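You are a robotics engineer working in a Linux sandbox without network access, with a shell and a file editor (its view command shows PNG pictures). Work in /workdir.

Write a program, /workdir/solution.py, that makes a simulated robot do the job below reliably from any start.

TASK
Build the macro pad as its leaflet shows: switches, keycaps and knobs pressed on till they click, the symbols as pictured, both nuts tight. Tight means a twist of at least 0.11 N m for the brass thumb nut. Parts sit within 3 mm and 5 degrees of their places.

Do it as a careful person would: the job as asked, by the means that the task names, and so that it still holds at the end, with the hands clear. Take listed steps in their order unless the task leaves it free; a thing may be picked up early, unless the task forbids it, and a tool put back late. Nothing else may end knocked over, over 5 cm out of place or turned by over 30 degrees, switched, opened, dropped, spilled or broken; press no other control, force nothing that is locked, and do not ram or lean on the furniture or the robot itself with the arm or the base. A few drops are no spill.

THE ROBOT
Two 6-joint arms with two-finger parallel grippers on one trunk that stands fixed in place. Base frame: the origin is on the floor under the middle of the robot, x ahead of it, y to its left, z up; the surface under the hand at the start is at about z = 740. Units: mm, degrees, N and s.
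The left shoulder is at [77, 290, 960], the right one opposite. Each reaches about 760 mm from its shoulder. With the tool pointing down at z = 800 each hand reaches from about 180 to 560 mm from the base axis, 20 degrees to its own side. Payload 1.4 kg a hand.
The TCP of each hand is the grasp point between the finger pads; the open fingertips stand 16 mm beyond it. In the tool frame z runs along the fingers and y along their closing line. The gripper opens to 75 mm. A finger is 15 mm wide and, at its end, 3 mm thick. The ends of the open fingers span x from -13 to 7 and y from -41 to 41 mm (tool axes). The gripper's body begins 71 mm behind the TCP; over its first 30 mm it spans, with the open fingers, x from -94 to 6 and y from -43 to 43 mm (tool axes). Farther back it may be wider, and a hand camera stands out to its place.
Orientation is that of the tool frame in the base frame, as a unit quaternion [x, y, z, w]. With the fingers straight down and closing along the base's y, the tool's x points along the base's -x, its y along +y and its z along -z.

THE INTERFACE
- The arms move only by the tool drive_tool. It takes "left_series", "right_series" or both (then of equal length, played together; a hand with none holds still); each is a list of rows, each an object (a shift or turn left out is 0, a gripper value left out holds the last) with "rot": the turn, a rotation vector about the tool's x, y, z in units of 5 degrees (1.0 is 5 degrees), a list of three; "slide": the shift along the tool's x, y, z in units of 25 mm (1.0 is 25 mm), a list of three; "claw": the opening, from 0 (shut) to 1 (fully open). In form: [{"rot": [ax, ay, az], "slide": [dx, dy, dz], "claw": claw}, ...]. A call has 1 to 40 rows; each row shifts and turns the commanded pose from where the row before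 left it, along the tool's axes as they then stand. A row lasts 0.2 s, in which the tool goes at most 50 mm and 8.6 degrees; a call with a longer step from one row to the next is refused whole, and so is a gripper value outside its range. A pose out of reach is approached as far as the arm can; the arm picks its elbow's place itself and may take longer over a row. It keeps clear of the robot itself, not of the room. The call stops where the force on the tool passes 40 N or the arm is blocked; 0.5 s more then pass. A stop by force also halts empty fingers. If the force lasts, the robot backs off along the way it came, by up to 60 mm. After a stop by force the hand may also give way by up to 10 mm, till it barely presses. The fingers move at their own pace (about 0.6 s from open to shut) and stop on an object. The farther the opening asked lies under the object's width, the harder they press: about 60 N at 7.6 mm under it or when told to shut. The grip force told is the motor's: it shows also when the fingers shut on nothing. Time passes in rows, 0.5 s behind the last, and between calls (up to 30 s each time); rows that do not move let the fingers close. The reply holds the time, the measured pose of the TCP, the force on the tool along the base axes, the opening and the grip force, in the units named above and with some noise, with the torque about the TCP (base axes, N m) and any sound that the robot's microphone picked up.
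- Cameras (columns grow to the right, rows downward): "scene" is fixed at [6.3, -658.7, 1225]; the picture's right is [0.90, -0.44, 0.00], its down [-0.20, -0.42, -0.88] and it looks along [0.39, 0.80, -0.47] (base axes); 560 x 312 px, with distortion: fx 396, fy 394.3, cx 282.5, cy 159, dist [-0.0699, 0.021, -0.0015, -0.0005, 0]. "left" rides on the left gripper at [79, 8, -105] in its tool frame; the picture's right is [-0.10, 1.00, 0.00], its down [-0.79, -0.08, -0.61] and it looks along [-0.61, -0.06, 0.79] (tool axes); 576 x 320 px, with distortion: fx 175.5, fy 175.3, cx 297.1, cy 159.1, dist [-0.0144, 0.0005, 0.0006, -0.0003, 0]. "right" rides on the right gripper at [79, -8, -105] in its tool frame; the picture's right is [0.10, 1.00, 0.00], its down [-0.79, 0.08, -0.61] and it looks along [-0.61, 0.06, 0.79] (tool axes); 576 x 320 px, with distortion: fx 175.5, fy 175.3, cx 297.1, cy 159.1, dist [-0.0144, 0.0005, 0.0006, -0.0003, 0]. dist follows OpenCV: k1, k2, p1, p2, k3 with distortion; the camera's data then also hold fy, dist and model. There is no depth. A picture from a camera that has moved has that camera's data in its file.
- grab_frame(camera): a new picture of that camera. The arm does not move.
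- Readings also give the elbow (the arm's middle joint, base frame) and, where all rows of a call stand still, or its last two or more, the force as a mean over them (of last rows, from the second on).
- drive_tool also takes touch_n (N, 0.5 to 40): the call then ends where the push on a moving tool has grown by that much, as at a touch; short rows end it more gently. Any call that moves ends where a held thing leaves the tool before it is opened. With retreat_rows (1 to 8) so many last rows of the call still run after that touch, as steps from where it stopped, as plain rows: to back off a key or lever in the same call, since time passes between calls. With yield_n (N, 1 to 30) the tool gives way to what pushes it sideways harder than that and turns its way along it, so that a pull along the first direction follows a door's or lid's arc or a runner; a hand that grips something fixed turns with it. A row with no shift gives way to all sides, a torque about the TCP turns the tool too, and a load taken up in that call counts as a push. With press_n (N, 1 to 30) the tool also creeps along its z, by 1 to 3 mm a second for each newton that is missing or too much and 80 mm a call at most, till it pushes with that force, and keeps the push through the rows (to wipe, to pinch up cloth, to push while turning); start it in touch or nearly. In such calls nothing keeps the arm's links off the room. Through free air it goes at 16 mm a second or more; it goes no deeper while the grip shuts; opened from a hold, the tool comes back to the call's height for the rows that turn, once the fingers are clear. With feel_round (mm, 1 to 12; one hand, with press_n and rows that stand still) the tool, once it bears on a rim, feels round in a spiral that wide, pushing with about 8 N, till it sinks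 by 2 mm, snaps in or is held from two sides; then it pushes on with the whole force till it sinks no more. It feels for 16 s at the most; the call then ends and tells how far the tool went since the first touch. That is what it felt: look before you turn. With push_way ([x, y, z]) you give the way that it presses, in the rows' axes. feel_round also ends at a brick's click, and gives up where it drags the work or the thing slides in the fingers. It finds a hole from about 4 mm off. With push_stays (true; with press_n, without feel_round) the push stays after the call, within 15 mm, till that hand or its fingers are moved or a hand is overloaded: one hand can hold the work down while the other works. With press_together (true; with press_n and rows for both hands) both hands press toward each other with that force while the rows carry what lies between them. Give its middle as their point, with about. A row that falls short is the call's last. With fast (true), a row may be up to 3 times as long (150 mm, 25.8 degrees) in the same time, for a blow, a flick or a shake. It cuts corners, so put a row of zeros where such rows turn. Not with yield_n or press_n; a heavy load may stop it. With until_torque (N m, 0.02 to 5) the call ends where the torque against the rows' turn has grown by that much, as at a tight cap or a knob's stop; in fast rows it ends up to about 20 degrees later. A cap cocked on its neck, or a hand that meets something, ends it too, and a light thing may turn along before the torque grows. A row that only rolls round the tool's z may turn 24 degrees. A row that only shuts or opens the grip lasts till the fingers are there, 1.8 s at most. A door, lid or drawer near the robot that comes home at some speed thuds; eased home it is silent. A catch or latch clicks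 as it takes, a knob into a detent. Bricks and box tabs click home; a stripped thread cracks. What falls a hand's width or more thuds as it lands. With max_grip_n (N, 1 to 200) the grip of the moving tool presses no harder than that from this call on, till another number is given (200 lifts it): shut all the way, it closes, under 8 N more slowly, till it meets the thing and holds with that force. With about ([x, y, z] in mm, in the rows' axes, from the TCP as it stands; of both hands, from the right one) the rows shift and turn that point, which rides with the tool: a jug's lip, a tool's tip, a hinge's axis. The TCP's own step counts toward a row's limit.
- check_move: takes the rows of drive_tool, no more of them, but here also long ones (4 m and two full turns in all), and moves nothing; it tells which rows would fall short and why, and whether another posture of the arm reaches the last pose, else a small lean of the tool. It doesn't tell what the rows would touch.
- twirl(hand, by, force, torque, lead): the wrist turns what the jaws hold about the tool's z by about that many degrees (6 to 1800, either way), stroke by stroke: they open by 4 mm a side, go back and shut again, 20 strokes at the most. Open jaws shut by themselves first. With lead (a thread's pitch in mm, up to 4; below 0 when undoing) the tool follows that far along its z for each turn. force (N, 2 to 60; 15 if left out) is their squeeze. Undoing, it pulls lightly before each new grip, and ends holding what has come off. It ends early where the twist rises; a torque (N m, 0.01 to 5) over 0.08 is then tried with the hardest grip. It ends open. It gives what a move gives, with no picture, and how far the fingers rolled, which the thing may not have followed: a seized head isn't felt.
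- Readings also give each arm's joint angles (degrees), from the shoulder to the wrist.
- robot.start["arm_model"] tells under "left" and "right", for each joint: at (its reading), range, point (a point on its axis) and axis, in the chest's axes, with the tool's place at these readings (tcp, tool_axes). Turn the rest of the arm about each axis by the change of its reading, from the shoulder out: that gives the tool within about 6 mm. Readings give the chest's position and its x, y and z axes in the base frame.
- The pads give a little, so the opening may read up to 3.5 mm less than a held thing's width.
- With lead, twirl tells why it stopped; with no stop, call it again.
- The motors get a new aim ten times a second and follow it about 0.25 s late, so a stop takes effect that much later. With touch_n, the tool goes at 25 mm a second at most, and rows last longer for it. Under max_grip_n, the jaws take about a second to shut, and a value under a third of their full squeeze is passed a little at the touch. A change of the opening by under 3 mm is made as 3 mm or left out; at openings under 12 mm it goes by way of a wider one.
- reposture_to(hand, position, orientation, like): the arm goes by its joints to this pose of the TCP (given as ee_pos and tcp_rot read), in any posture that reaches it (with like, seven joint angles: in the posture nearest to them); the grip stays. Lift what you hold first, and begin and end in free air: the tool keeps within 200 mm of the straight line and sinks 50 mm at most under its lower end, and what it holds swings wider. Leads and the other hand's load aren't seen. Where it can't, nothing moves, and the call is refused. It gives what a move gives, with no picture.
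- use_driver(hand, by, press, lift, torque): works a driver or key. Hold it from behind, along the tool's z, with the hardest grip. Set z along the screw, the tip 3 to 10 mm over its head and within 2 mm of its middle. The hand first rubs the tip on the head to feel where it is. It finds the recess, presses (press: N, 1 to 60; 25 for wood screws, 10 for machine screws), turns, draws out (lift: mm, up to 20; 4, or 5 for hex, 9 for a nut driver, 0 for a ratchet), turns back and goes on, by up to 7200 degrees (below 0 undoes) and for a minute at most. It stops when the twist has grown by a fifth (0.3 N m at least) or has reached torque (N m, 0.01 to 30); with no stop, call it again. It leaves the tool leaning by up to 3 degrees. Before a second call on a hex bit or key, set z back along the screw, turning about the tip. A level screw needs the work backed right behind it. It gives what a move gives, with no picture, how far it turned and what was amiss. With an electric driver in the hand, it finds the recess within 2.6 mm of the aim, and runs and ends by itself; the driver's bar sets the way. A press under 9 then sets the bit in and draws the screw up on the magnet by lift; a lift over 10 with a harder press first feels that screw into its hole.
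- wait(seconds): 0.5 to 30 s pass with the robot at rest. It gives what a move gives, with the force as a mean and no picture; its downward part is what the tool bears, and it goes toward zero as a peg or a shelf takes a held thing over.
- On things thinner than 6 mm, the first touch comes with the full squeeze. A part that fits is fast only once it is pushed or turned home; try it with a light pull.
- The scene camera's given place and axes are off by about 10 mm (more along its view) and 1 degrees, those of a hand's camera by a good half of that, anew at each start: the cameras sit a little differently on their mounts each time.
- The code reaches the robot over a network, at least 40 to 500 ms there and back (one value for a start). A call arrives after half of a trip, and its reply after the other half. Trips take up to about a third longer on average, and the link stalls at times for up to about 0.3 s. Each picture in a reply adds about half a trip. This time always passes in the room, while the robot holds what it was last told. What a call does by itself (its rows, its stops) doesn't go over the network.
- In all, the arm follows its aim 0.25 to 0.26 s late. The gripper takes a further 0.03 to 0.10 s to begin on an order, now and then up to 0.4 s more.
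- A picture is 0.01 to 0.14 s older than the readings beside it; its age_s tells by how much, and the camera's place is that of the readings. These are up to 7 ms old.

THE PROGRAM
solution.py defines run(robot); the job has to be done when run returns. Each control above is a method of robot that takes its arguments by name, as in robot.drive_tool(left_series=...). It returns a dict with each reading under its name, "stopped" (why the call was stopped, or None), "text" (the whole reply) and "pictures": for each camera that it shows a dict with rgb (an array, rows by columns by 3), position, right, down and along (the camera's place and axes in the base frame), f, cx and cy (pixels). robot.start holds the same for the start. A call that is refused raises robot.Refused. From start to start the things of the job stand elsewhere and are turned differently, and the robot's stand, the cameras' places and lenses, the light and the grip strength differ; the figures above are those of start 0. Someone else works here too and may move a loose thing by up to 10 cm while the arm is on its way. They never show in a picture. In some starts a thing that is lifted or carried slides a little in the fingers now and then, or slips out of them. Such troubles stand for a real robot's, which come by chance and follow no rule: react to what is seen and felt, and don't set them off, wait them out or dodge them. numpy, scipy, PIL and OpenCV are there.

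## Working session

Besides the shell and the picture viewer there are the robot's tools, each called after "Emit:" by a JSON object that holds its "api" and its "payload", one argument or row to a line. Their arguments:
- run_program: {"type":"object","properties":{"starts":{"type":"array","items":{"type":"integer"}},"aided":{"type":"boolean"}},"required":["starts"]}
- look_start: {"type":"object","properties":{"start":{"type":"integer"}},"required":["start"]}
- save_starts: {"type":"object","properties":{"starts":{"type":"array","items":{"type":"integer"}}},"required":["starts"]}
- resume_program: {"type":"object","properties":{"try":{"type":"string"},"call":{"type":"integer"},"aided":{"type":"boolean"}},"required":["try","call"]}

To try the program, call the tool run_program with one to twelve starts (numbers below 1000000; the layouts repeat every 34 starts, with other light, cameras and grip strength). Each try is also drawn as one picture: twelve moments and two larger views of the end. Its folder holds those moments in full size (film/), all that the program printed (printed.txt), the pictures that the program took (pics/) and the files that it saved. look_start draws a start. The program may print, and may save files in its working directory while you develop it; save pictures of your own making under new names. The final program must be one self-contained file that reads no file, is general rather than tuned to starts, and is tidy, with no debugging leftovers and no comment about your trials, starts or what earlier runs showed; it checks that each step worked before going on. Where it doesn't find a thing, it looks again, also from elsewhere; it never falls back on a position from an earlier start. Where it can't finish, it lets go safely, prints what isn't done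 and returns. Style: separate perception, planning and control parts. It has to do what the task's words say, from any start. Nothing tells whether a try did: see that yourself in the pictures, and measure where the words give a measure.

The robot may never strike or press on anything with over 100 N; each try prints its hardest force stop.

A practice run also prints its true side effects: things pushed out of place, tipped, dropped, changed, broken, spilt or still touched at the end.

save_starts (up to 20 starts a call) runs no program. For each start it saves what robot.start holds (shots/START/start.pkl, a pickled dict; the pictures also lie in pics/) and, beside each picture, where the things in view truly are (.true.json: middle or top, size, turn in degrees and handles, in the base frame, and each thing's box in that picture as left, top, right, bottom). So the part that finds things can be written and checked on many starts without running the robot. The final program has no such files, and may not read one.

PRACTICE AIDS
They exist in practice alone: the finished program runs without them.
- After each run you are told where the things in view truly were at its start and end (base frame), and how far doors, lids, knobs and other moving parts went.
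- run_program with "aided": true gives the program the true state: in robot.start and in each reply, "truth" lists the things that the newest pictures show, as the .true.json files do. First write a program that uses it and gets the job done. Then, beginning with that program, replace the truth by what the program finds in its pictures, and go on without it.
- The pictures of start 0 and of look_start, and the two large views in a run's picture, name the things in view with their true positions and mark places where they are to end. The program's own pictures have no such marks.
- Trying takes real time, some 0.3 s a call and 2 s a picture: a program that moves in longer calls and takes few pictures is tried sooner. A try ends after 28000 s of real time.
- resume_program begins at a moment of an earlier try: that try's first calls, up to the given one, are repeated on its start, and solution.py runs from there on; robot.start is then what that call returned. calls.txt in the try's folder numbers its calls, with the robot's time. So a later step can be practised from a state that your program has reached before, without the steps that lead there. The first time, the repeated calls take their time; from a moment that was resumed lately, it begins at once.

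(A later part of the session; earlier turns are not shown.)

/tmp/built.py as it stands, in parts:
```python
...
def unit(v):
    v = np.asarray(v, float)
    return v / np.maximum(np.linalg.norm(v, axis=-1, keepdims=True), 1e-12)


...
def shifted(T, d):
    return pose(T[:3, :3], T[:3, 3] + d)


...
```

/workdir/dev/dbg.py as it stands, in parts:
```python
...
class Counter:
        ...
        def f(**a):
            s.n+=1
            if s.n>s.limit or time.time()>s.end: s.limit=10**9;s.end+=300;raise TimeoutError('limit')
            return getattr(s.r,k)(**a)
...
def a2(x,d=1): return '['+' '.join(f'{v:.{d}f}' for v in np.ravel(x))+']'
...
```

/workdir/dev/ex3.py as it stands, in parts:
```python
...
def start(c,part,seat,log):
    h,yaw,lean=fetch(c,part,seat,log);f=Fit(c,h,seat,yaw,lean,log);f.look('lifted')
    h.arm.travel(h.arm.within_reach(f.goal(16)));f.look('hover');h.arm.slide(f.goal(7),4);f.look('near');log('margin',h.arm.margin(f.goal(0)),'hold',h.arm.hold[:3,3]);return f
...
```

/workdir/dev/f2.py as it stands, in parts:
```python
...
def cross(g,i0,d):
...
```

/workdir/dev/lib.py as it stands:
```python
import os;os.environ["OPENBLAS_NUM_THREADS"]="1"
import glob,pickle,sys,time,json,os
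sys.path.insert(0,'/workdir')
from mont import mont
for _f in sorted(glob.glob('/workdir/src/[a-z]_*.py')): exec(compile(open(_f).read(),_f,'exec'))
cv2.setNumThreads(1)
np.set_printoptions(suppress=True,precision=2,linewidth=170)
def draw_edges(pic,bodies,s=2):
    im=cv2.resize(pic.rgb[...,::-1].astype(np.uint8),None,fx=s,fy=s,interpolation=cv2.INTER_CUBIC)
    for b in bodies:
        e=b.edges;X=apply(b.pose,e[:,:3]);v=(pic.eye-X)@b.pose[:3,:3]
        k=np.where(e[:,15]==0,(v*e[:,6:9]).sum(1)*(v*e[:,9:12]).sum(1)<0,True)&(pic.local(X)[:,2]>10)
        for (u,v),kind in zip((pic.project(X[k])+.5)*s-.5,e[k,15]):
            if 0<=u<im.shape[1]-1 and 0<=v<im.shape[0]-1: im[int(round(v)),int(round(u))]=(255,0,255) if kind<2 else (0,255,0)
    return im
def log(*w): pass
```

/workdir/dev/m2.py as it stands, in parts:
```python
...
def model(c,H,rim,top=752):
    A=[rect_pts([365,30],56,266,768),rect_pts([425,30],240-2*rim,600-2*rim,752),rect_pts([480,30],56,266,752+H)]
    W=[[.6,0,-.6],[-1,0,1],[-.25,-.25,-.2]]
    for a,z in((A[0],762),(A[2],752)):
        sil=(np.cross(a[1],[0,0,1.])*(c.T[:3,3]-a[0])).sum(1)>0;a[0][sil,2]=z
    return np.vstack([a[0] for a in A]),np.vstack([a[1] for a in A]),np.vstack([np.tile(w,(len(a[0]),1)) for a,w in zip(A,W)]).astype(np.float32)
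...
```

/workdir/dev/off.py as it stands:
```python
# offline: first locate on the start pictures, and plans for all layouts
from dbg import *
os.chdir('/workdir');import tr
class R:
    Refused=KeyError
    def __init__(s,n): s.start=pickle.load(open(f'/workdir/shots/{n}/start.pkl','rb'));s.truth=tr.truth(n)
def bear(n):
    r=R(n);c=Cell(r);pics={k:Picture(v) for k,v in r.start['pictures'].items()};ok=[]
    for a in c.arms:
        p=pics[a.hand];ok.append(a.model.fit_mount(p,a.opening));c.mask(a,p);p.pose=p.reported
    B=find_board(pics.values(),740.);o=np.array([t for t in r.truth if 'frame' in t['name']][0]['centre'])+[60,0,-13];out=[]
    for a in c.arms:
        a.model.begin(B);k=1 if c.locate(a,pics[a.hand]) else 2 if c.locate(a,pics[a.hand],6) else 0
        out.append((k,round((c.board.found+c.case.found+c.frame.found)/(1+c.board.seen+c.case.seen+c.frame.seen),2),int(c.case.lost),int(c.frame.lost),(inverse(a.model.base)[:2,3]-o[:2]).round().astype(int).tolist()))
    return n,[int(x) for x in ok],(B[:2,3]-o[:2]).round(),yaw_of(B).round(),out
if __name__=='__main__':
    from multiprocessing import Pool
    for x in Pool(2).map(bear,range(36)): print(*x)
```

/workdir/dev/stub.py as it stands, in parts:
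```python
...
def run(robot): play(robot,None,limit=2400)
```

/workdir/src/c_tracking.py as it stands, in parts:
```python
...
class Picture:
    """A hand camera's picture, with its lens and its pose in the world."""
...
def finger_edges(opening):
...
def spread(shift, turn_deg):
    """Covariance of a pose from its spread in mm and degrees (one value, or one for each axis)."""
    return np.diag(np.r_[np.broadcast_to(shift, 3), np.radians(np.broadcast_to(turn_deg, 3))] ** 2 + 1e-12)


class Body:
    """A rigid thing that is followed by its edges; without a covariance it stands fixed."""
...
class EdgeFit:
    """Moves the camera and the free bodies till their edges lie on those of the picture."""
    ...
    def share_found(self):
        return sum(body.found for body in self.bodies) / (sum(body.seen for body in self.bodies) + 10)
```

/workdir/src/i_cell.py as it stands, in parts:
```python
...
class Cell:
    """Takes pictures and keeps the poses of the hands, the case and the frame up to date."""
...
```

```bash
cd /workdir/dev; cat > mt.py <<'E'
from off import *
def one(n):
    r=R(n);c=Cell(r);out=[]
    for a in c.arms:
        p=Picture(r.start['pictures'][a.hand]);M=a.model.given_mount;res=[];t0=time.process_time()
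        p.pose=M;f=EdgeFit(p,spread((5,5,6),.5),[Body(finger_edges(a.opening))]).run(14);old=(f.share_found(),p.pose)
        sight=unit(np.array([0,0,5.])-M[:3,3]);ax=np.array([(0,1,0),np.cross((0,1,0),sight),sight])
        for d in [(i,j,k) for i in (-12,0,12) for j in (-12,0,12) for k in (-12,0,12)]:
            p.pose=shifted(M,np.array(d)@ax);f=EdgeFit(p,spread(6,.5),[Body(finger_edges(a.opening))]).run(12);res.append((f.share_found(),p.pose))
        best=max(res,key=lambda x:x[0]);near=sum(np.linalg.norm(x[1][:3,3]-best[1][:3,3])<2 for x in res)
        rival=max([x[0] for x in res if np.linalg.norm(x[1][:3,3]-best[1][:3,3])>5]+[0])
        out.append(f"{a.hand[0]} old {old[0]:.2f} best {best[0]:.2f} x{near:2d} riv {rival:.2f} d {a2(ax@(best[1]-M)[:3,3],0):>13} diff {np.linalg.norm((best[1]-old[1])[:3,3]):4.1f} t{time.process_time()-t0:.1f}")
    return f'{n:3d} '+' | '.join(out)
if __name__=='__main__':
    from multiprocessing import Pool
    for x in Pool(2).imap(one,list(range(36))+list(range(100,140))): print(x,flush=True)
E
export OMP_NUM_THREADS=1 OPENBLAS_NUM_THREADS=1; python mt.py
```

```text
  0 l old 0.78 best 0.79 x 9 riv 0.46 d    [1 -4 -10] diff  0.3 t0.4 | r old 0.80 best 0.81 x10 riv 0.49 d      [5 -3 7] diff  0.2 t0.4
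  1 l old 0.65 best 0.65 x 7 riv 0.46 d       [1 1 5] diff  0.6 t0.4 | r old 0.88 best 0.88 x 9 riv 0.51 d      [2 -1 4] diff  0.3 t0.4
  2 l old 0.45 best 0.79 x 9 riv 0.45 d    [-11 -4 8] diff  9.6 t0.4 | r old 0.88 best 0.88 x12 riv 0.46 d     [-1 4 -4] diff  0.5 t0.4
  3 l old 0.88 best 0.88 x12 riv 0.45 d     [3 -6 -5] diff  0.4 t0.4 | r old 0.87 best 0.87 x11 riv 0.46 d      [-4 3 3] diff  0.5 t0.4
  4 l old 0.88 best 0.88 x12 riv 0.44 d    [2 -5 -14] diff  0.3 t0.4 | r old 0.88 best 0.88 x12 riv 0.46 d      [-7 3 1] diff  0.7 t0.4
  5 l old 0.89 best 0.89 x12 riv 0.50 d      [3 -3 5] diff  0.2 t0.4 | r old 0.87 best 0.88 x11 riv 0.40 d     [-5 3 -1] diff  0.6 t0.4
  6 l old 0.89 best 0.90 x11 riv 0.55 d     [2 -6 -4] diff  0.3 t0.4 | r old 0.87 best 0.90 x11 riv 0.49 d     [4 -7 -2] diff  0.5 t0.4
  7 l old 0.80 best 0.80 x10 riv 0.47 d     [2 -0 -2] diff  0.3 t0.4 | r old 0.89 best 0.90 x11 riv 0.48 d    [-2 -1 -1] diff  0.6 t0.4
  8 l old 0.82 best 0.82 x10 riv 0.45 d      [-3 2 5] diff  0.5 t0.4 | r old 0.81 best 0.83 x11 riv 0.44 d      [-4 1 9] diff  0.7 t0.3
  9 l old 0.78 best 0.78 x13 riv 0.33 d      [5 3 -5] diff  0.1 t0.4 | r old 0.84 best 0.86 x13 riv 0.47 d     [-3 -1 5] diff  0.7 t0.4
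 10 l old 0.83 best 0.84 x12 riv 0.37 d    [-4 -5 -3] diff  0.9 t0.2 | r old 0.79 best 0.79 x 9 riv 0.38 d      [10 3 7] diff  0.2 t0.3
 11 l old 0.90 best 0.90 x 9 riv 0.48 d       [0 3 8] diff  0.4 t0.4 | r old 0.81 best 0.81 x 8 riv 0.48 d     [-4 2 10] diff  0.1 t0.4
 12 l old 0.90 best 0.90 x10 riv 0.51 d      [0 0 -4] diff  0.3 t0.3 | r old 0.87 best 0.87 x10 riv 0.38 d    [-5 -4 -7] diff  0.5 t0.2
 13 l old 0.86 best 0.86 x11 riv 0.48 d     [1 -5 -1] diff  0.3 t0.2 | r old 0.86 best 0.86 x16 riv 0.29 d      [-7 1 0] diff  0.6 t0.2
 14 l old 0.87 best 0.87 x14 riv 0.40 d    [-4 -0 -4] diff  0.7 t0.4 | r old 0.84 best 0.86 x16 riv 0.40 d      [5 -1 0] diff  0.6 t0.4
 15 l old 0.90 best 0.90 x11 riv 0.48 d      [1 -4 0] diff  0.3 t0.2 | r old 0.86 best 0.87 x 7 riv 0.48 d    [-2 -5 10] diff  0.7 t0.2
 16 l old 0.79 best 0.84 x11 riv 0.45 d      [1 0 -2] diff  0.5 t0.4 | r old 0.88 best 0.88 x11 riv 0.51 d     [-2 -2 3] diff  0.6 t0.4
 17 l old 0.86 best 0.88 x15 riv 0.45 d      [4 -2 2] diff  0.5 t0.3 | r old 0.86 best 0.86 x 9 riv 0.48 d      [-1 8 1] diff  0.5 t0.3
 18 l old 0.70 best 0.71 x12 riv 0.44 d      [6 0 -5] diff  0.7 t0.2 | r old 0.88 best 0.88 x 9 riv 0.43 d       [0 1 5] diff  0.3 t0.2
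 19 l old 0.67 best 0.67 x 9 riv 0.46 d    [-0 -1 -7] diff  0.6 t0.4 | r old 0.85 best 0.86 x11 riv 0.47 d      [1 0 -3] diff  0.1 t0.4
 20 l old 0.82 best 0.82 x 7 riv 0.50 d     [-1 -2 2] diff  0.6 t0.2 | r old 0.82 best 0.88 x 9 riv 0.48 d      [-4 3 7] diff  0.7 t0.2
 21 l old 0.85 best 0.86 x 9 riv 0.46 d     [-1 1 -4] diff  0.6 t0.4 | r old 0.89 best 0.89 x12 riv 0.48 d    [-3 -1 -4] diff  0.6 t0.4
 22 l old 0.81 best 0.82 x 8 riv 0.48 d       [4 4 7] diff  0.2 t0.2 | r old 0.88 best 0.88 x11 riv 0.46 d    [-2 -5 -2] diff  0.6 t0.2
 23 l old 0.76 best 0.79 x10 riv 0.49 d     [5 -0 10] diff  0.2 t0.2 | r old 0.87 best 0.90 x 9 riv 0.45 d      [-1 4 5] diff  0.7 t0.2
 24 l old 0.87 best 0.87 x11 riv 0.46 d   [-1 -2 -12] diff  0.9 t0.4 | r old 0.85 best 0.86 x 9 riv 0.49 d      [-2 1 4] diff  0.5 t0.4
 25 l old 0.82 best 0.86 x14 riv 0.40 d       [4 0 0] diff  0.5 t0.2 | r old 0.82 best 0.83 x 8 riv 0.49 d      [-2 5 6] diff  0.5 t0.2
 26 l old 0.85 best 0.85 x11 riv 0.38 d     [2 1 -12] diff  0.3 t0.4 | r old 0.86 best 0.87 x11 riv 0.46 d    [-3 -0 -1] diff  0.7 t0.4
 27 l old 0.88 best 0.88 x13 riv 0.47 d     [2 -2 -7] diff  0.3 t0.2 | r old 0.90 best 0.90 x15 riv 0.45 d    [-5 -1 -8] diff  0.8 t0.3
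 28 l old 0.86 best 0.87 x15 riv 0.43 d     [3 -2 -1] diff  0.6 t0.2 | r old 0.89 best 0.90 x15 riv 0.24 d      [-6 3 2] diff  0.3 t0.3
 29 l old 0.67 best 0.67 x12 riv 0.38 d      [4 -1 6] diff  0.4 t0.4 | r old 0.90 best 0.90 x11 riv 0.48 d      [4 7 -4] diff  0.2 t0.4
 30 l old 0.87 best 0.88 x 9 riv 0.51 d    [-1 -1 -5] diff  0.2 t0.4 | r old 0.90 best 0.90 x14 riv 0.35 d     [6 -1 -6] diff  0.3 t0.4
 31 l old 0.86 best 0.88 x 7 riv 0.48 d      [-0 0 7] diff  0.2 t0.4 | r old 0.90 best 0.90 x15 riv 0.35 d   [-5 -0 -10] diff  0.7 t0.4
 32 l old 0.90 best 0.90 x 7 riv 0.48 d    [-2 -3 12] diff  0.5 t0.4 | r old 0.88 best 0.88 x10 riv 0.47 d       [5 1 4] diff  0.1 t0.4
 33 l old 0.73 best 0.73 x10 riv 0.49 d      [4 2 -5] diff  0.5 t0.4 | r old 0.81 best 0.84 x11 riv 0.45 d       [1 3 3] diff  0.6 t0.4
 34 l old 0.88 best 0.88 x10 riv 0.39 d     [-6 5 -8] diff  1.0 t0.4 | r old 0.85 best 0.87 x13 riv 0.42 d     [3 -1 -2] diff  0.2 t0.4
 35 l old 0.66 best 0.66 x 9 riv 0.46 d     [-2 -4 3] diff  0.8 t0.4 | r old 0.82 best 0.84 x 8 riv 0.54 d    [-3 -0 12] diff  0.6 t0.4
100 l old 0.89 best 0.89 x10 riv 0.47 d     [-2 -2 9] diff  0.5 t0.4 | r old 0.89 best 0.89 x 9 riv 0.51 d      [1 7 -8] diff  0.1 t0.4
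101 l old 0.68 best 0.69 x 8 riv 0.49 d     [-0 1 -4] diff  0.5 t0.4 | r old 0.90 best 0.90 x11 riv 0.45 d      [-3 2 3] diff  0.6 t0.4
102 l old 0.69 best 0.72 x 5 riv 0.45 d      [1 -2 8] diff  0.4 t0.4 | r old 0.83 best 0.85 x11 riv 0.42 d       [1 4 2] diff  0.2 t0.4
103 l old 0.64 best 0.64 x 8 riv 0.46 d      [0 2 -3] diff  0.6 t0.4 | r old 0.87 best 0.88 x10 riv 0.46 d       [3 1 7] diff  0.1 t0.4
104 l old 0.72 best 0.73 x 7 riv 0.54 d      [2 -0 1] diff  0.2 t0.4 | r old 0.88 best 0.88 x 9 riv 0.52 d     [-1 -6 6] diff  0.6 t0.4
105 l old 0.76 best 0.76 x 8 riv 0.46 d     [-2 -3 3] diff  0.5 t0.4 | r old 0.88 best 0.88 x 8 riv 0.48 d      [1 -3 7] diff  0.2 t0.4
106 l old 0.86 best 0.86 x11 riv 0.43 d    [-1 -3 -7] diff  0.6 t0.4 | r old 0.87 best 0.87 x13 riv 0.35 d      [4 1 -1] diff  0.4 t0.4
107 l old 0.89 best 0.89 x12 riv 0.38 d      [3 2 -8] diff  0.3 t0.4 | r old 0.88 best 0.89 x 8 riv 0.43 d      [3 6 -9] diff  0.1 t0.4
108 l old 0.87 best 0.88 x10 riv 0.51 d       [2 0 4] diff  0.6 t0.4 | r old 0.88 best 0.88 x11 riv 0.45 d     [6 -0 10] diff  0.2 t0.4
109 l old 0.79 best 0.82 x10 riv 0.47 d     [-2 4 -5] diff  0.8 t0.4 | r old 0.88 best 0.88 x14 riv 0.46 d      [3 -2 0] diff  0.3 t0.4
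110 l old 0.34 best 0.82 x 5 riv 0.35 d     [1 7 -27] diff 31.5 t0.4 | r old 0.85 best 0.86 x13 riv 0.49 d    [-2 -2 -9] diff  0.2 t0.4
111 l old 0.87 best 0.87 x 8 riv 0.44 d    [7 -8 -17] diff  0.7 t0.4 | r old 0.72 best 0.71 x10 riv 0.45 d      [-2 5 4] diff  0.1 t0.4
112 l old 0.84 best 0.85 x17 riv 0.46 d      [-6 0 1] diff  0.6 t0.4 | r old 0.87 best 0.89 x 9 riv 0.50 d     [1 -1 -2] diff  0.2 t0.4
113 l old 0.87 best 0.88 x10 riv 0.55 d     [3 -4 -3] diff  0.4 t0.4 | r old 0.88 best 0.90 x11 riv 0.47 d    [-2 -2 -5] diff  0.4 t0.4
114 l old 0.90 best 0.90 x15 riv 0.45 d     [-8 -2 1] diff  0.7 t0.4 | r old 0.88 best 0.88 x13 riv 0.39 d     [4 -1 -5] diff  0.4 t0.4
115 l old 0.85 best 0.85 x11 riv 0.32 d      [-5 2 3] diff  0.6 t0.4 | r old 0.88 best 0.88 x12 riv 0.47 d     [3 -3 -1] diff  0.2 t0.4
116 l old 0.76 best 0.76 x10 riv 0.45 d     [-4 -5 5] diff  0.6 t0.4 | r old 0.78 best 0.80 x 8 riv 0.48 d       [1 3 7] diff  0.5 t0.4
117 l old 0.88 best 0.88 x 8 riv 0.47 d      [0 -2 6] diff  0.3 t0.4 | r old 0.86 best 0.87 x14 riv 0.44 d      [3 1 -3] diff  0.7 t0.4
118 l old 0.81 best 0.86 x11 riv 0.44 d      [-0 2 0] diff  0.6 t0.4 | r old 0.88 best 0.89 x12 riv 0.43 d     [2 -6 -4] diff  0.4 t0.4
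119 l old 0.88 best 0.88 x14 riv 0.36 d     [-6 -1 0] diff  0.7 t0.4 | r old 0.84 best 0.87 x 7 riv 0.47 d       [4 4 9] diff  0.6 t0.3
120 l old 0.85 best 0.87 x10 riv 0.45 d      [0 1 -4] diff  0.4 t0.4 | r old 0.87 best 0.87 x10 riv 0.45 d       [4 4 6] diff  0.1 t0.4
121 l old 0.62 best 0.62 x 7 riv 0.49 d    [3 -1 -10] diff  0.6 t0.4 | r old 0.85 best 0.86 x12 riv 0.45 d     [-3 -4 1] diff  0.8 t0.4
122 l old 0.83 best 0.83 x 9 riv 0.45 d      [5 -2 5] diff  0.3 t0.4 | r old 0.88 best 0.89 x13 riv 0.42 d      [1 5 -4] diff  0.3 t0.4
123 l old 0.78 best 0.79 x 8 riv 0.46 d    [1 -10 -8] diff  0.4 t0.4 | r old 0.86 best 0.86 x11 riv 0.43 d      [2 5 -5] diff  0.1 t0.4
124 l old 0.64 best 0.65 x 6 riv 0.38 d     [-8 2 16] diff  0.8 t0.4 | r old 0.86 best 0.86 x 7 riv 0.35 d     [5 5 -16] diff  0.2 t0.4
125 l old 0.75 best 0.76 x10 riv 0.49 d     [-3 -7 4] diff  0.6 t0.4 | r old 0.89 best 0.89 x12 riv 0.55 d     [-1 5 -7] diff  0.5 t0.4
126 l old 0.84 best 0.84 x 6 riv 0.51 d      [1 -1 5] diff  0.3 t0.4 | r old 0.77 best 0.78 x11 riv 0.38 d      [-7 5 1] diff  0.7 t0.4
127 l old 0.90 best 0.90 x14 riv 0.46 d     [3 -3 -3] diff  0.5 t0.4 | r old 0.79 best 0.83 x12 riv 0.47 d      [4 -4 3] diff  0.6 t0.4
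128 l old 0.83 best 0.86 x13 riv 0.27 d       [6 3 2] diff  0.8 t0.4 | r old 0.88 best 0.88 x 7 riv 0.53 d    [-0 -0 -3] diff  0.3 t0.4
129 l old 0.85 best 0.86 x11 riv 0.41 d    [-4 -5 -8] diff  0.6 t0.4 | r old 0.90 best 0.90 x15 riv 0.45 d      [6 1 -6] diff  0.3 t0.4
130 l old 0.87 best 0.87 x11 riv 0.47 d      [-3 0 8] diff  0.5 t0.4 | r old 0.86 best 0.86 x 8 riv 0.37 d     [3 7 -11] diff  0.2 t0.3
131 l old 0.86 best 0.86 x10 riv 0.45 d     [-2 5 -4] diff  0.6 t0.3 | r old 0.90 best 0.90 x13 riv 0.46 d    [-1 -2 -6] diff  0.6 t0.2
132 l old 0.90 best 0.90 x13 riv 0.48 d      [1 1 -4] diff  0.0 t0.2 | r old 0.88 best 0.88 x14 riv 0.44 d    [-1 2 -11] diff  0.6 t0.2
133 l old 0.73 best 0.73 x 8 riv 0.41 d     [3 -10 6] diff  0.3 t0.2 | r old 0.87 best 0.88 x 8 riv 0.53 d     [-0 -2 2] diff  0.3 t0.2
134 l old 0.88 best 0.88 x10 riv 0.45 d     [0 -1 -2] diff  0.2 t0.2 | r old 0.88 best 0.89 x13 riv 0.37 d    [-2 -1 -7] diff  0.5 t0.2
135 l old 0.63 best 0.64 x 8 riv 0.45 d      [-5 5 5] diff  0.6 t0.2 | r old 0.88 best 0.89 x12 riv 0.45 d    [-9 -2 -0] diff  0.7 t0.2
136 l old 0.88 best 0.88 x12 riv 0.42 d      [-6 9 1] diff  0.2 t0.2 | r old 0.86 best 0.87 x11 riv 0.39 d     [2 4 -11] diff  0.2 t0.2
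137 l old 0.63 best 0.63 x 7 riv 0.45 d     [-6 2 10] diff  0.7 t0.2 | r old 0.85 best 0.85 x11 riv 0.44 d    [7 -3 -14] diff  0.5 t0.2
138 l old 0.68 best 0.67 x 6 riv 0.48 d      [-1 5 3] diff  0.0 t0.3 | r old 0.88 best 0.88 x12 riv 0.43 d     [2 -2 -7] diff  0.3 t0.3
139 l old 0.84 best 0.84 x16 riv 0.47 d      [3 -0 3] diff  0.3 t0.2 | r old 0.86 best 0.86 x13 riv 0.44 d     [3 -4 -1] diff  0.6 t0.2
```

```bash
cd /workdir; sed -n '166,203p' runs/042_start2/log.txt | cut -c1-170; echo; grep -n "DONE the blue" runs/042_start9/log.txt; awk '/DONE the blue/{f=1} f' runs/042_start9/log.txt | grep -v "^[0-9]*  *held" | cut -c1-210 | head -90
```

```text
424 plan fit switch [173.2 -37.6 -4.0]y62t0 (right y62 l30 o24 sq1 c0.3) 4.35 90.0 
427 hover 245 243 242 1.57 [173.0 -37.7 -4.0]y62t0 [173.0 -37.9 -3.9]y63t0 #427 <sw [173 -38 -4] y-117 t0>
442 closed 14.4 14.5 [-0.7 -0.7 -0.4][0.1 0.3 -1.1] [6.3 0.0 14.0] wanted [5.0 -0.0 14.7] <sw [173 -38 -4] y-117 t0> case[45.0 0.2]-4.8
444    held 323 -0.51 0.00 -0.00 
446    held 164 0.42 0.00 -0.00 
452    held 24.7 0.00 0.00 -0.00 
452 gauge [-15.0 0.0] [1.0 -1.3 0.7] 4.70 [6.6 -0.0 14.6] #452 <sw [35 46 28] y-96 t0> case[45.0 0.3]-4.7
454    held 36.2 0.00 0.00 -0.00 
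454 gauge [-15.0 0.0] [-0.9 3.1 0.0] 6.60 [6.6 -0.0 14.6] #454 <sw [33 50 28] y-95 t0> case[45.0 0.3]-4.6
458 peck [0.00 0.00] [0.8 1.0 -0.1] 4.40 0 #458 <sw [49 47 28] y-95 t1> case[44.9 0.4]-4.7
460 peck [0.00 0.00] [0.8 1.0 -0.1] 4.70 0 #460 <sw [49 47 28] y-95 t1> case[44.9 0.6]-4.7
462 peck [0.00 0.00] [-0.6 -0.7 0.0] 5.10 0 #462 <sw [48 45 28] y-95 t0> case[44.8 0.6]-4.7
464 peck [0.00 0.00] [0.7 0.1 0.0] 3.10 0 #464 <sw [49 46 28] y-95 t1> case[44.8 0.5]-4.7
466 peck [0.6 0.1] [-0.3 -0.9 -0.2] 4.60 0 #466 <sw [49 45 28] y-95 t1> case[44.8 0.5]-4.7
468 peck [-0.6 0.8] [1.2 -1.6 0.1] 1.30 0 #468 <sw [49 45 28] y-95 t1> case[44.8 0.6]-4.7
470 peck [0.1 -1.4] [-0.1 0.9 -0.1] 4.60 0 #470 <sw [49 45 28] y-95 t1> case[44.7 0.6]-4.7
472 peck [0.5 1.4] [-0.7 0.9 0.0] 5.50 0 #472 <sw [49 48 28] y-95 t1> case[44.7 0.5]-4.7
474 peck [-1.0 -0.5] [-2.4 1.0 0.2] 4.00 0 #474 <sw [45 46 28] y-95 t1> case[44.8 0.4]-4.7
476 peck [1.0 -0.9] [2.0 -0.6 0.0] 3.40 0 #476 <sw [52 44 28] y-95 t0> case[44.7 0.6]-4.7
482    held 30.7 0.00 0.00 -0.00 
482 gauge [-15.0 0.0] [-0.6 -1.7 0.0] 5.60 [6.6 -0.0 14.6] #482 <sw [33 46 28] y-95 t0> case[45.0 0.7]-4.7
484    held 23.9 0.00 0.00 -0.00 
484 gauge [-15.0 0.0] [1.8 -0.1 0.1] 5.40 [6.7 -0.0 14.7] #484 <sw [36 47 28] y-95 t0> case[45.0 0.7]-4.7
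488 peck [-0.4 2.0] [1.4 0.1 -0.1] 4.70 0 #488 <sw [50 48 28] y-95 t0> case[44.8 0.6]-4.7
490 peck [-0.5 -2.0] [-1.1 1.0 -0.2] 4.00 0 #490 <sw [47 45 28] y-95 t0> case[44.8 0.7]-4.7
492 peck [1.2 1.0] [0.7 -0.9 -0.2] 6.40 0 #492 <sw [51 46 28] y-95 t0> case[44.8 0.8]-4.7
494 peck [-1.3 0.7] [0.5 -0.8 -0.1] 4.90 0 #494 <sw [48 47 28] y-95 t0> case[44.8 0.9]-4.7
496 peck [0.7 -2.2] [-1.5 1.6 -0.1] 5.00 0 #496 <sw [48 46 28] y-95 t0> case[44.7 1.0]-4.7
498 peck [0.3 2.6] [-1.2 -0.3 0.0] 4.00 0 #498 <sw [48 49 28] y-95 t0> case[44.7 1.0]-4.8
500 peck [-1.3 -1.6] [0.4 3.3 -0.1] 4.50 0 #500 <sw [48 49 28] y-94 t0> case[44.7 1.0]-4.8
502 peck [1.6 -0.4] [1.3 -1.1 -0.1] 4.90 0 #502 <sw [52 45 28] y-95 t0> case[44.7 1.0]-4.8
504 peck [-1.1 2.2] [-0.9 0.2 -0.1] 6.00 0 #504 <sw [47 49 28] y-95 t0> case[44.6 0.9]-4.8
506 peck [-0.1 -3.0] [-2.4 -0.1 -0.1] 2.00 0 #506 <sw [46 43 28] y-95 t0> case[44.6 0.8]-4.8
508 peck [1.3 2.2] [-0.9 -0.9 -0.1] 4.70 0 #508 <sw [49 48 28] y-95 t0> case[44.6 0.8]-4.8
508 TROUBLE the switch does not go in 
511    held 392 -1.49 0.00 -0.00 
515 put [-47.4 200.3 8.3]y-35t1 [-0.6 -0.3 -0.2][-0.1 -0.1 0.1] <sw [-48 201 13] y145 t1> case[44.6 0.8]-4.8
517 plan fit switch [-47.4 200.3 8.0]y-35t0 (right y-35 l10 o25 sq1 c0.8) 2.21 90.0 

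334:936 DONE the blue keycap clock 1908 real 1849 cpu 183
936 DONE the blue keycap clock 1908 real 1849 cpu 183
936 plan fit knob [140.0 -327.6 -3.4]y0t0 (right y-105 l0 o32 sq1 c0.0) 0.00 -60.0 
939 hover 559 620 619 2.75 [140.3 -327.5 -3.4]y0t0 [140.3 -327.4 -3.3]y0t0 #939 <knob [140 -328 -4] y-14 t0>
957 closed 20.8 21.7 [-0.2 0.0 -0.1][-0.1 -0.2 -0.1] [0.2 0.0 15.1] wanted [1.5 0.0 13.0] <knob [140 -328 -4] y-14 t0> case[22.4 1.1]-2.2
966 gauge [0.0 -18.0] [0.8 -0.6 -1.3] 3.00 [2.1 0.0 14.6] #966 <knob [20 -52 35] y36 t3> case[22.4 1.3]-2.2
968 gauge [0.0 -18.0] [0.8 -0.1 -0.1] 4.80 [2.1 0.0 14.5] #968 <knob [21 -52 35] y36 t3> case[22.4 1.4]-2.2
972 peck [0.00 0.00] [-0.1 1.9 -2.5] 1.40 0 #972 <knob [21 -32 42] y36 t3> case[22.4 1.5]-2.2
974 reply heard: snap 
975 pressed 1 10.1 0.98 #975 <knob [21 -32 35] y36 t0> case[22.4 1.5]-2.2
977 DONE knob 1 clock 1966 real 1896 cpu 188
977 plan move knob [-141.8 -137.5 -0.6]y-79t87 (right y101 l0 o28 sq0 c0.0) [-94.7 -150.7 24.4]y150t180 
979 hover 364 352 373 1.12 [-142.1 -136.9 -0.7]y-80t87 [-140.3 -137.5 0.8]y98t90 #979 <knob [-142 -138 -1] y-82 t86>
992 closed 16.4 18.1 [-0.4 -0.4 -0.1][-0.1 0.1 0.7] [3.2 0.0 13.2] wanted [1.5 -0.0 13.0] <knob [-142 -138 -1] y-82 t86> case[22.3 1.2]-2.2
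1001 put [-95.6 -150.1 11.8]y151t87 [-0.5 0.2 -0.4][0.1 0.2 -0.2] <knob [-99 -149 14] y149 t90> case[22.3 1.2]-2.2
1009 inspect [-95.6 -150.1 11.8] 3 154 knob [-93.4 -150.7 9.1]y0t0 (#1005 #1007 #1009) <knob [-98 -150 11] y148 t86>
1009 spots 
1009 plan fit knob [-93.4 -150.7 9.1]y0t0 (right y-75 l0 o32 sq1 c0.0) 0.00 -60.0 
1011 hover 115 122 247 0.37 [-93.4 -150.7 9.1]y0t0 [-91.9 -154.3 11.5]y155t93 #1011 <knob [-98 -150 11] y148 t86>
1011 TROUBLE the knob is not where it was 
1018 inspect [-93.4 -150.7 9.1] 3 199 knob [-98.0 -151.2 11.4]y-35t87 (#1014 #1016 #1018) <knob [-98 -150 11] y148 t86>
1018 spots 
1018 plan move knob [-98.0 -151.2 11.4]y-35t87 (right y55 l45 o32 sq1 c1.9) [-93.8 -158.4 19.5]y105t145 
1020 hover 355 385 435 9.99 [-98.3 -152.3 11.4]y-32t87 [-96.9 -151.9 11.3]y146t87 #1020 <knob [-98 -150 11] y148 t86>
1040 closed 19.6 21.9 [-0.5 -0.4 0.0][0.1 0.1 -0.9] [1.0 0.0 12.9] wanted [1.5 -0.0 13.0] <knob [-98 -150 11] y148 t86> case[22.4 1.4]-2.2
1060 put [-96.8 -144.7 15.3]y-166t5 [0.2 -2.6 -5.4][-2.0 -0.4 0.9] <knob [-97 -147 11] y37 t166> case[22.4 1.4]-2.2
1068 inspect [-96.8 -144.7 15.3] 3 400 knob [-94.8 -147.9 9.0]y0t0 (#1064 #1066 #1068) <knob [-97 -147 8] y36 t180>
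1068 spots 
1068 plan fit knob [-94.8 -147.9 9.0]y0t0 (right y120 l0 o32 sq1 c0.0) 0.22 120 
1070 hover 375 420 558 13.8 [-95.0 -147.8 9.0]y0t0 [-98.9 -145.1 14.2]y41t44 #1070 <knob [-97 -147 8] y36 t180>
1070 TROUBLE the knob is not where it was 
1077 inspect [-95.0 -147.8 9.0] 3 215 knob [-89.6 -149.6 13.9]y38t47 (#1073 #1075 #1077) <knob [-97 -147 8] y36 t180>
1077 spots 
1077 plan move knob [-89.6 -149.6 13.9]y38t47 (right y-53 l-25 o32 sq1 c0.6) [-98.6 -151.5 21.7]y-150t160 
1079 hover 477 501 1246 0.65 [-90.9 -149.2 13.9]y38t47 [-96.3 -147.3 12.6]y0t0 #1079 <knob [-97 -147 8] y36 t180>
1079 TROUBLE the knob is not where it was 
1086 inspect [-90.9 -149.2 13.9] 3 180 knob [-97.5 -146.1 13.8]y-57t53 (#1082 #1084 #1086) <knob [-97 -147 8] y36 t180>
1086 spots 
1086 plan move knob [-97.5 -146.1 13.8]y-57t53 (right y35 l20 o32 sq1 c2.5) [-93.8 -158.4 18.6]y105t145 
1088 hover 521 520 1329 7.22 [-97.2 -146.8 13.9]y-60t53 [-96.4 -148.0 10.0]y0t0 #1088 <knob [-97 -147 8] y36 t180>
1088 TROUBLE the knob is not where it was 
1095 inspect [-97.2 -146.8 13.9] 3 292 knob [-95.6 -147.1 8.5]y0t180 (#1091 #1093 #1095) <knob [-97 -147 8] y36 t180>
1095 spots 
1095 plan move knob [-95.6 -147.1 8.5]y0t180 (right y-45 l45 o32 sq1 c0.6) [-93.8 -158.4 21.7]y105t145 
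1097 hover 290 327 457 26.9 [-95.5 -146.5 8.5]y0t180 [-98.4 -144.2 9.5]y0t0 #1097 <knob [-97 -147 8] y36 t180>
1097 TROUBLE the knob is not where it was 
1104 inspect [-95.5 -146.5 8.5] 3 402 knob [-95.6 -147.3 9.1]y0t0 (#1100 #1102 #1104) <knob [-97 -147 8] y36 t180>
1104 spots 
1104 plan fit knob [-95.6 -147.3 9.1]y0t0 (right y0 l0 o32 sq1 c0.2) 0.25 90.0 
1106 hover 96.8 98.9 66.6 2.91 [-96.0 -147.7 9.1]y0t0 [-89.3 -152.3 12.9]y-40t43 #1106 <knob [-97 -147 8] y36 t180>
1119 closed 20.8 21.9 [0.6 -0.7 0.6][-0.1 -0.1 -0.3] [1.8 0.0 12.8] wanted [1.5 0.0 13.0] <knob [-97 -147 8] y36 t180> case[22.3 1.5]-2.1
1128 gauge [0.0 -18.0] [1.3 0.6 1.1] 5.10 [0.4 -0.0 13.4] #1128 <knob [20 -90 35] y123 t179> case[22.4 1.7]-2.1
1130 gauge [0.0 -18.0] [-1.3 -0.6 -0.1] 4.50 [0.4 -0.0 13.3] #1130 <knob [17 -92 34] y123 t180> case[22.4 1.9]-2.1
1134 peck [0.00 0.00] [0.8 0.6 1.0] 4.50 0 #1134 <knob [20 -73 45] y123 t180> case[22.4 1.6]-2.1
1136 peck [0.00 0.00] [-0.0 0.1 0.9] 3.80 0 #1136 <knob [19 -74 45] y123 t180> case[22.3 1.5]-2.1
1138 peck [0.00 0.00] [0.1 0.1 0.9] 6.00 0 #1138 <knob [19 -74 45] y123 t180> case[22.5 1.5]-2.1
1140 peck [0.00 0.00] [-0.3 -0.0 0.9] 4.00 0 #1140 <knob [19 -74 45] y123 t180> case[22.4 1.4]-2.2
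1142 peck [0.6 0.1] [-1.5 0.2 0.9] 5.00 0 #1142 <knob [18 -74 45] y123 t180> case[22.3 1.4]-2.1
1144 peck [-0.6 0.4] [0.1 -0.1 0.9] 5.00 0 #1144 <knob [19 -74 45] y123 t180> case[22.3 1.4]-2.1
1146 peck [0.1 -0.8] [0.7 0.5 1.0] 5.20 0 #1146 <knob [20 -74 45] y123 t180> case[22.4 1.4]-2.1
1148 peck [0.5 0.8] [-0.1 -0.3 0.9] 3.90 0 #1148 <knob [19 -74 45] y122 t180> case[22.4 1.4]-2.1
1150 peck [-1.0 -0.3] [-0.3 -1.4 0.8] 5.80 0 #1150 <knob [18 -75 45] y122 t180> case[22.5 1.4]-2.2
1152 peck [1.0 -0.5] [-0.9 0.8 0.8] 3.30 0 #1152 <knob [19 -74 45] y122 t179> case[22.5 1.4]-2.1
1159 gauge [0.0 -18.0] [0.6 -0.2 -0.1] 5.10 [0.5 -0.0 13.2] #1159 <knob [19 -92 35] y122 t179> case[22.5 1.6]-2.2
1161 gauge [0.0 -18.0] [0.1 -0.7 -0.0] 5.50 [0.6 -0.0 13.1] #1161 <knob [18 -92 35] y122 t179> case[22.5 1.8]-2.2
1165 peck [-0.4 1.1] [1.7 0.2 1.0] 4.80 0 #1165 <knob [20 -72 46] y122 t179> case[22.4 1.4]-2.1
1167 peck [-0.5 -1.2] [-0.6 0.7 1.0] 5.10 0 #1167 <knob [18 -74 45] y122 t179> case[22.3 1.4]-2.1
1169 peck [1.2 0.6] [-0.9 0.9 0.9] 3.80 0 #1169 <knob [19 -72 46] y122 t179> case[22.5 1.3]-2.2
1171 peck [-1.3 0.4] [0.3 -1.7 0.9] 6.10 0 #1171 <knob [18 -75 45] y122 t179> case[22.4 1.4]-2.1
1173 peck [0.7 -1.3] [-0.3 0.5 0.9] 5.30 0 #1173 <knob [19 -74 45] y122 t179> case[22.4 1.4]-2.1
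1175 peck [0.3 1.5] [1.0 0.1 0.9] 4.20 0 #1175 <knob [20 -72 46] y122 t179> case[22.3 1.3]-2.1
1177 peck [-1.3 -0.9] [-0.3 -0.2 0.9] 5.60 0 #1177 <knob [17 -75 45] y122 t179> case[22.3 1.4]-2.1
1179 peck [1.6 -0.2] [-0.5 0.5 0.8] 5.10 0 #1179 <knob [20 -74 45] y122 t179> case[22.4 1.4]-2.1
1181 peck [-1.1 1.3] [1.0 -2.6 0.8] 5.50 0 #1181 <knob [19 -75 45] y122 t179> case[22.5 1.4]-2.2
1183 peck [-0.1 -1.7] [-1.1 -0.2 0.8] 5.00 0 #1183 <knob [18 -76 45] y122 t179> case[22.4 1.4]-2.1
1185 peck [1.3 1.3] [0.9 1.0 0.9] 4.60 0 #1185 <knob [21 -72 46] y122 t179> case[22.4 1.4]-2.1
1185 TROUBLE the knob does not go in 
1193 put [-72.4 -25.3 8.2]y-33t0 [0.4 0.3 0.4][0.2 -0.0 -0.1] <knob [-73 -24 14] y1 t178> case[22.2 1.5]-2.1
1195 plan fit knob [-72.4 -25.3 8.6]y-33t0 (right y30 l10 o32 sq1 c0.1) 0.98 75.0 
1197 hover 1295 1262 1180 3.11 [-72.2 -24.7 8.6]y-33t0 [-72.0 -25.4 9.6]y0t0 #1197 <knob [-73 -25 8] y2 t180>
1205 closed 20.0 21.8 [0.3 0.4 -0.1][0.1 -0.0 -0.1] [1.5 0.0 13.5] wanted [2.7 0.0 13.0] <knob [-73 -25 8] y2 t180> case[22.2 1.5]-2.1
1214 gauge [0.0 -18.0] [1.4 1.0 0.1] 4.70 [2.0 -0.0 13.7] #1214 <knob [20 -91 35] y48 t179> case[22.4 1.3]-2.1
1216 gauge [0.0 -18.0] [-0.6 -1.0 -0.1] 5.50 [2.0 -0.0 13.6] #1216 <knob [18 -93 34] y48 t179> case[22.4 1.2]-2.1
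1220 peck [0.00 0.00] [0.6 -0.3 1.0] 5.70 0 #1220 <knob [19 -74 45] y48 t179> case[22.4 1.2]-2.1
1222 peck [0.00 0.00] [-1.0 -2.3 1.0] 5.30 0 #1222 <knob [18 -76 45] y48 t180> case[22.5 1.7]-2.2
1224 peck [0.00 0.00] [0.8 0.2 1.1] 4.40 0 #1224 <knob [20 -73 45] y48 t179> case[22.5 1.9]-2.2
1226 peck [0.00 0.00] [-0.1 -0.7 1.0] 5.10 0 #1226 <knob [19 -74 45] y48 t179> case[22.5 2.0]-2.2
1228 peck [0.6 -0.1] [-0.4 0.6 1.1] 4.80 0 #1228 <knob [19 -73 45] y48 t179> case[22.5 2.0]-2.2
1230 peck [-0.4 0.7] [-0.6 0.2 1.1] 4.60 0 #1230 <knob [18 -72 46] y48 t179> case[22.5 2.0]-2.2
1232 peck [-0.1 -1.0] [-1.2 -0.3 1.0] 5.80 0 #1232 <knob [18 -74 45] y48 t180> case[22.4 2.1]-2.1
1234 peck [0.7 0.8] [-0.2 0.1 1.0] 4.50 0 #1234 <knob [19 -72 46] y48 t179> case[22.5 2.1]-2.2
```

```bash
cd /workdir/dev; python rp.py 42 9 -97,-147,10,22 1005-1020 1064-1070 1073-1079 1082-1088 1091-1097 1100-1106
```

```text
(no output)
```

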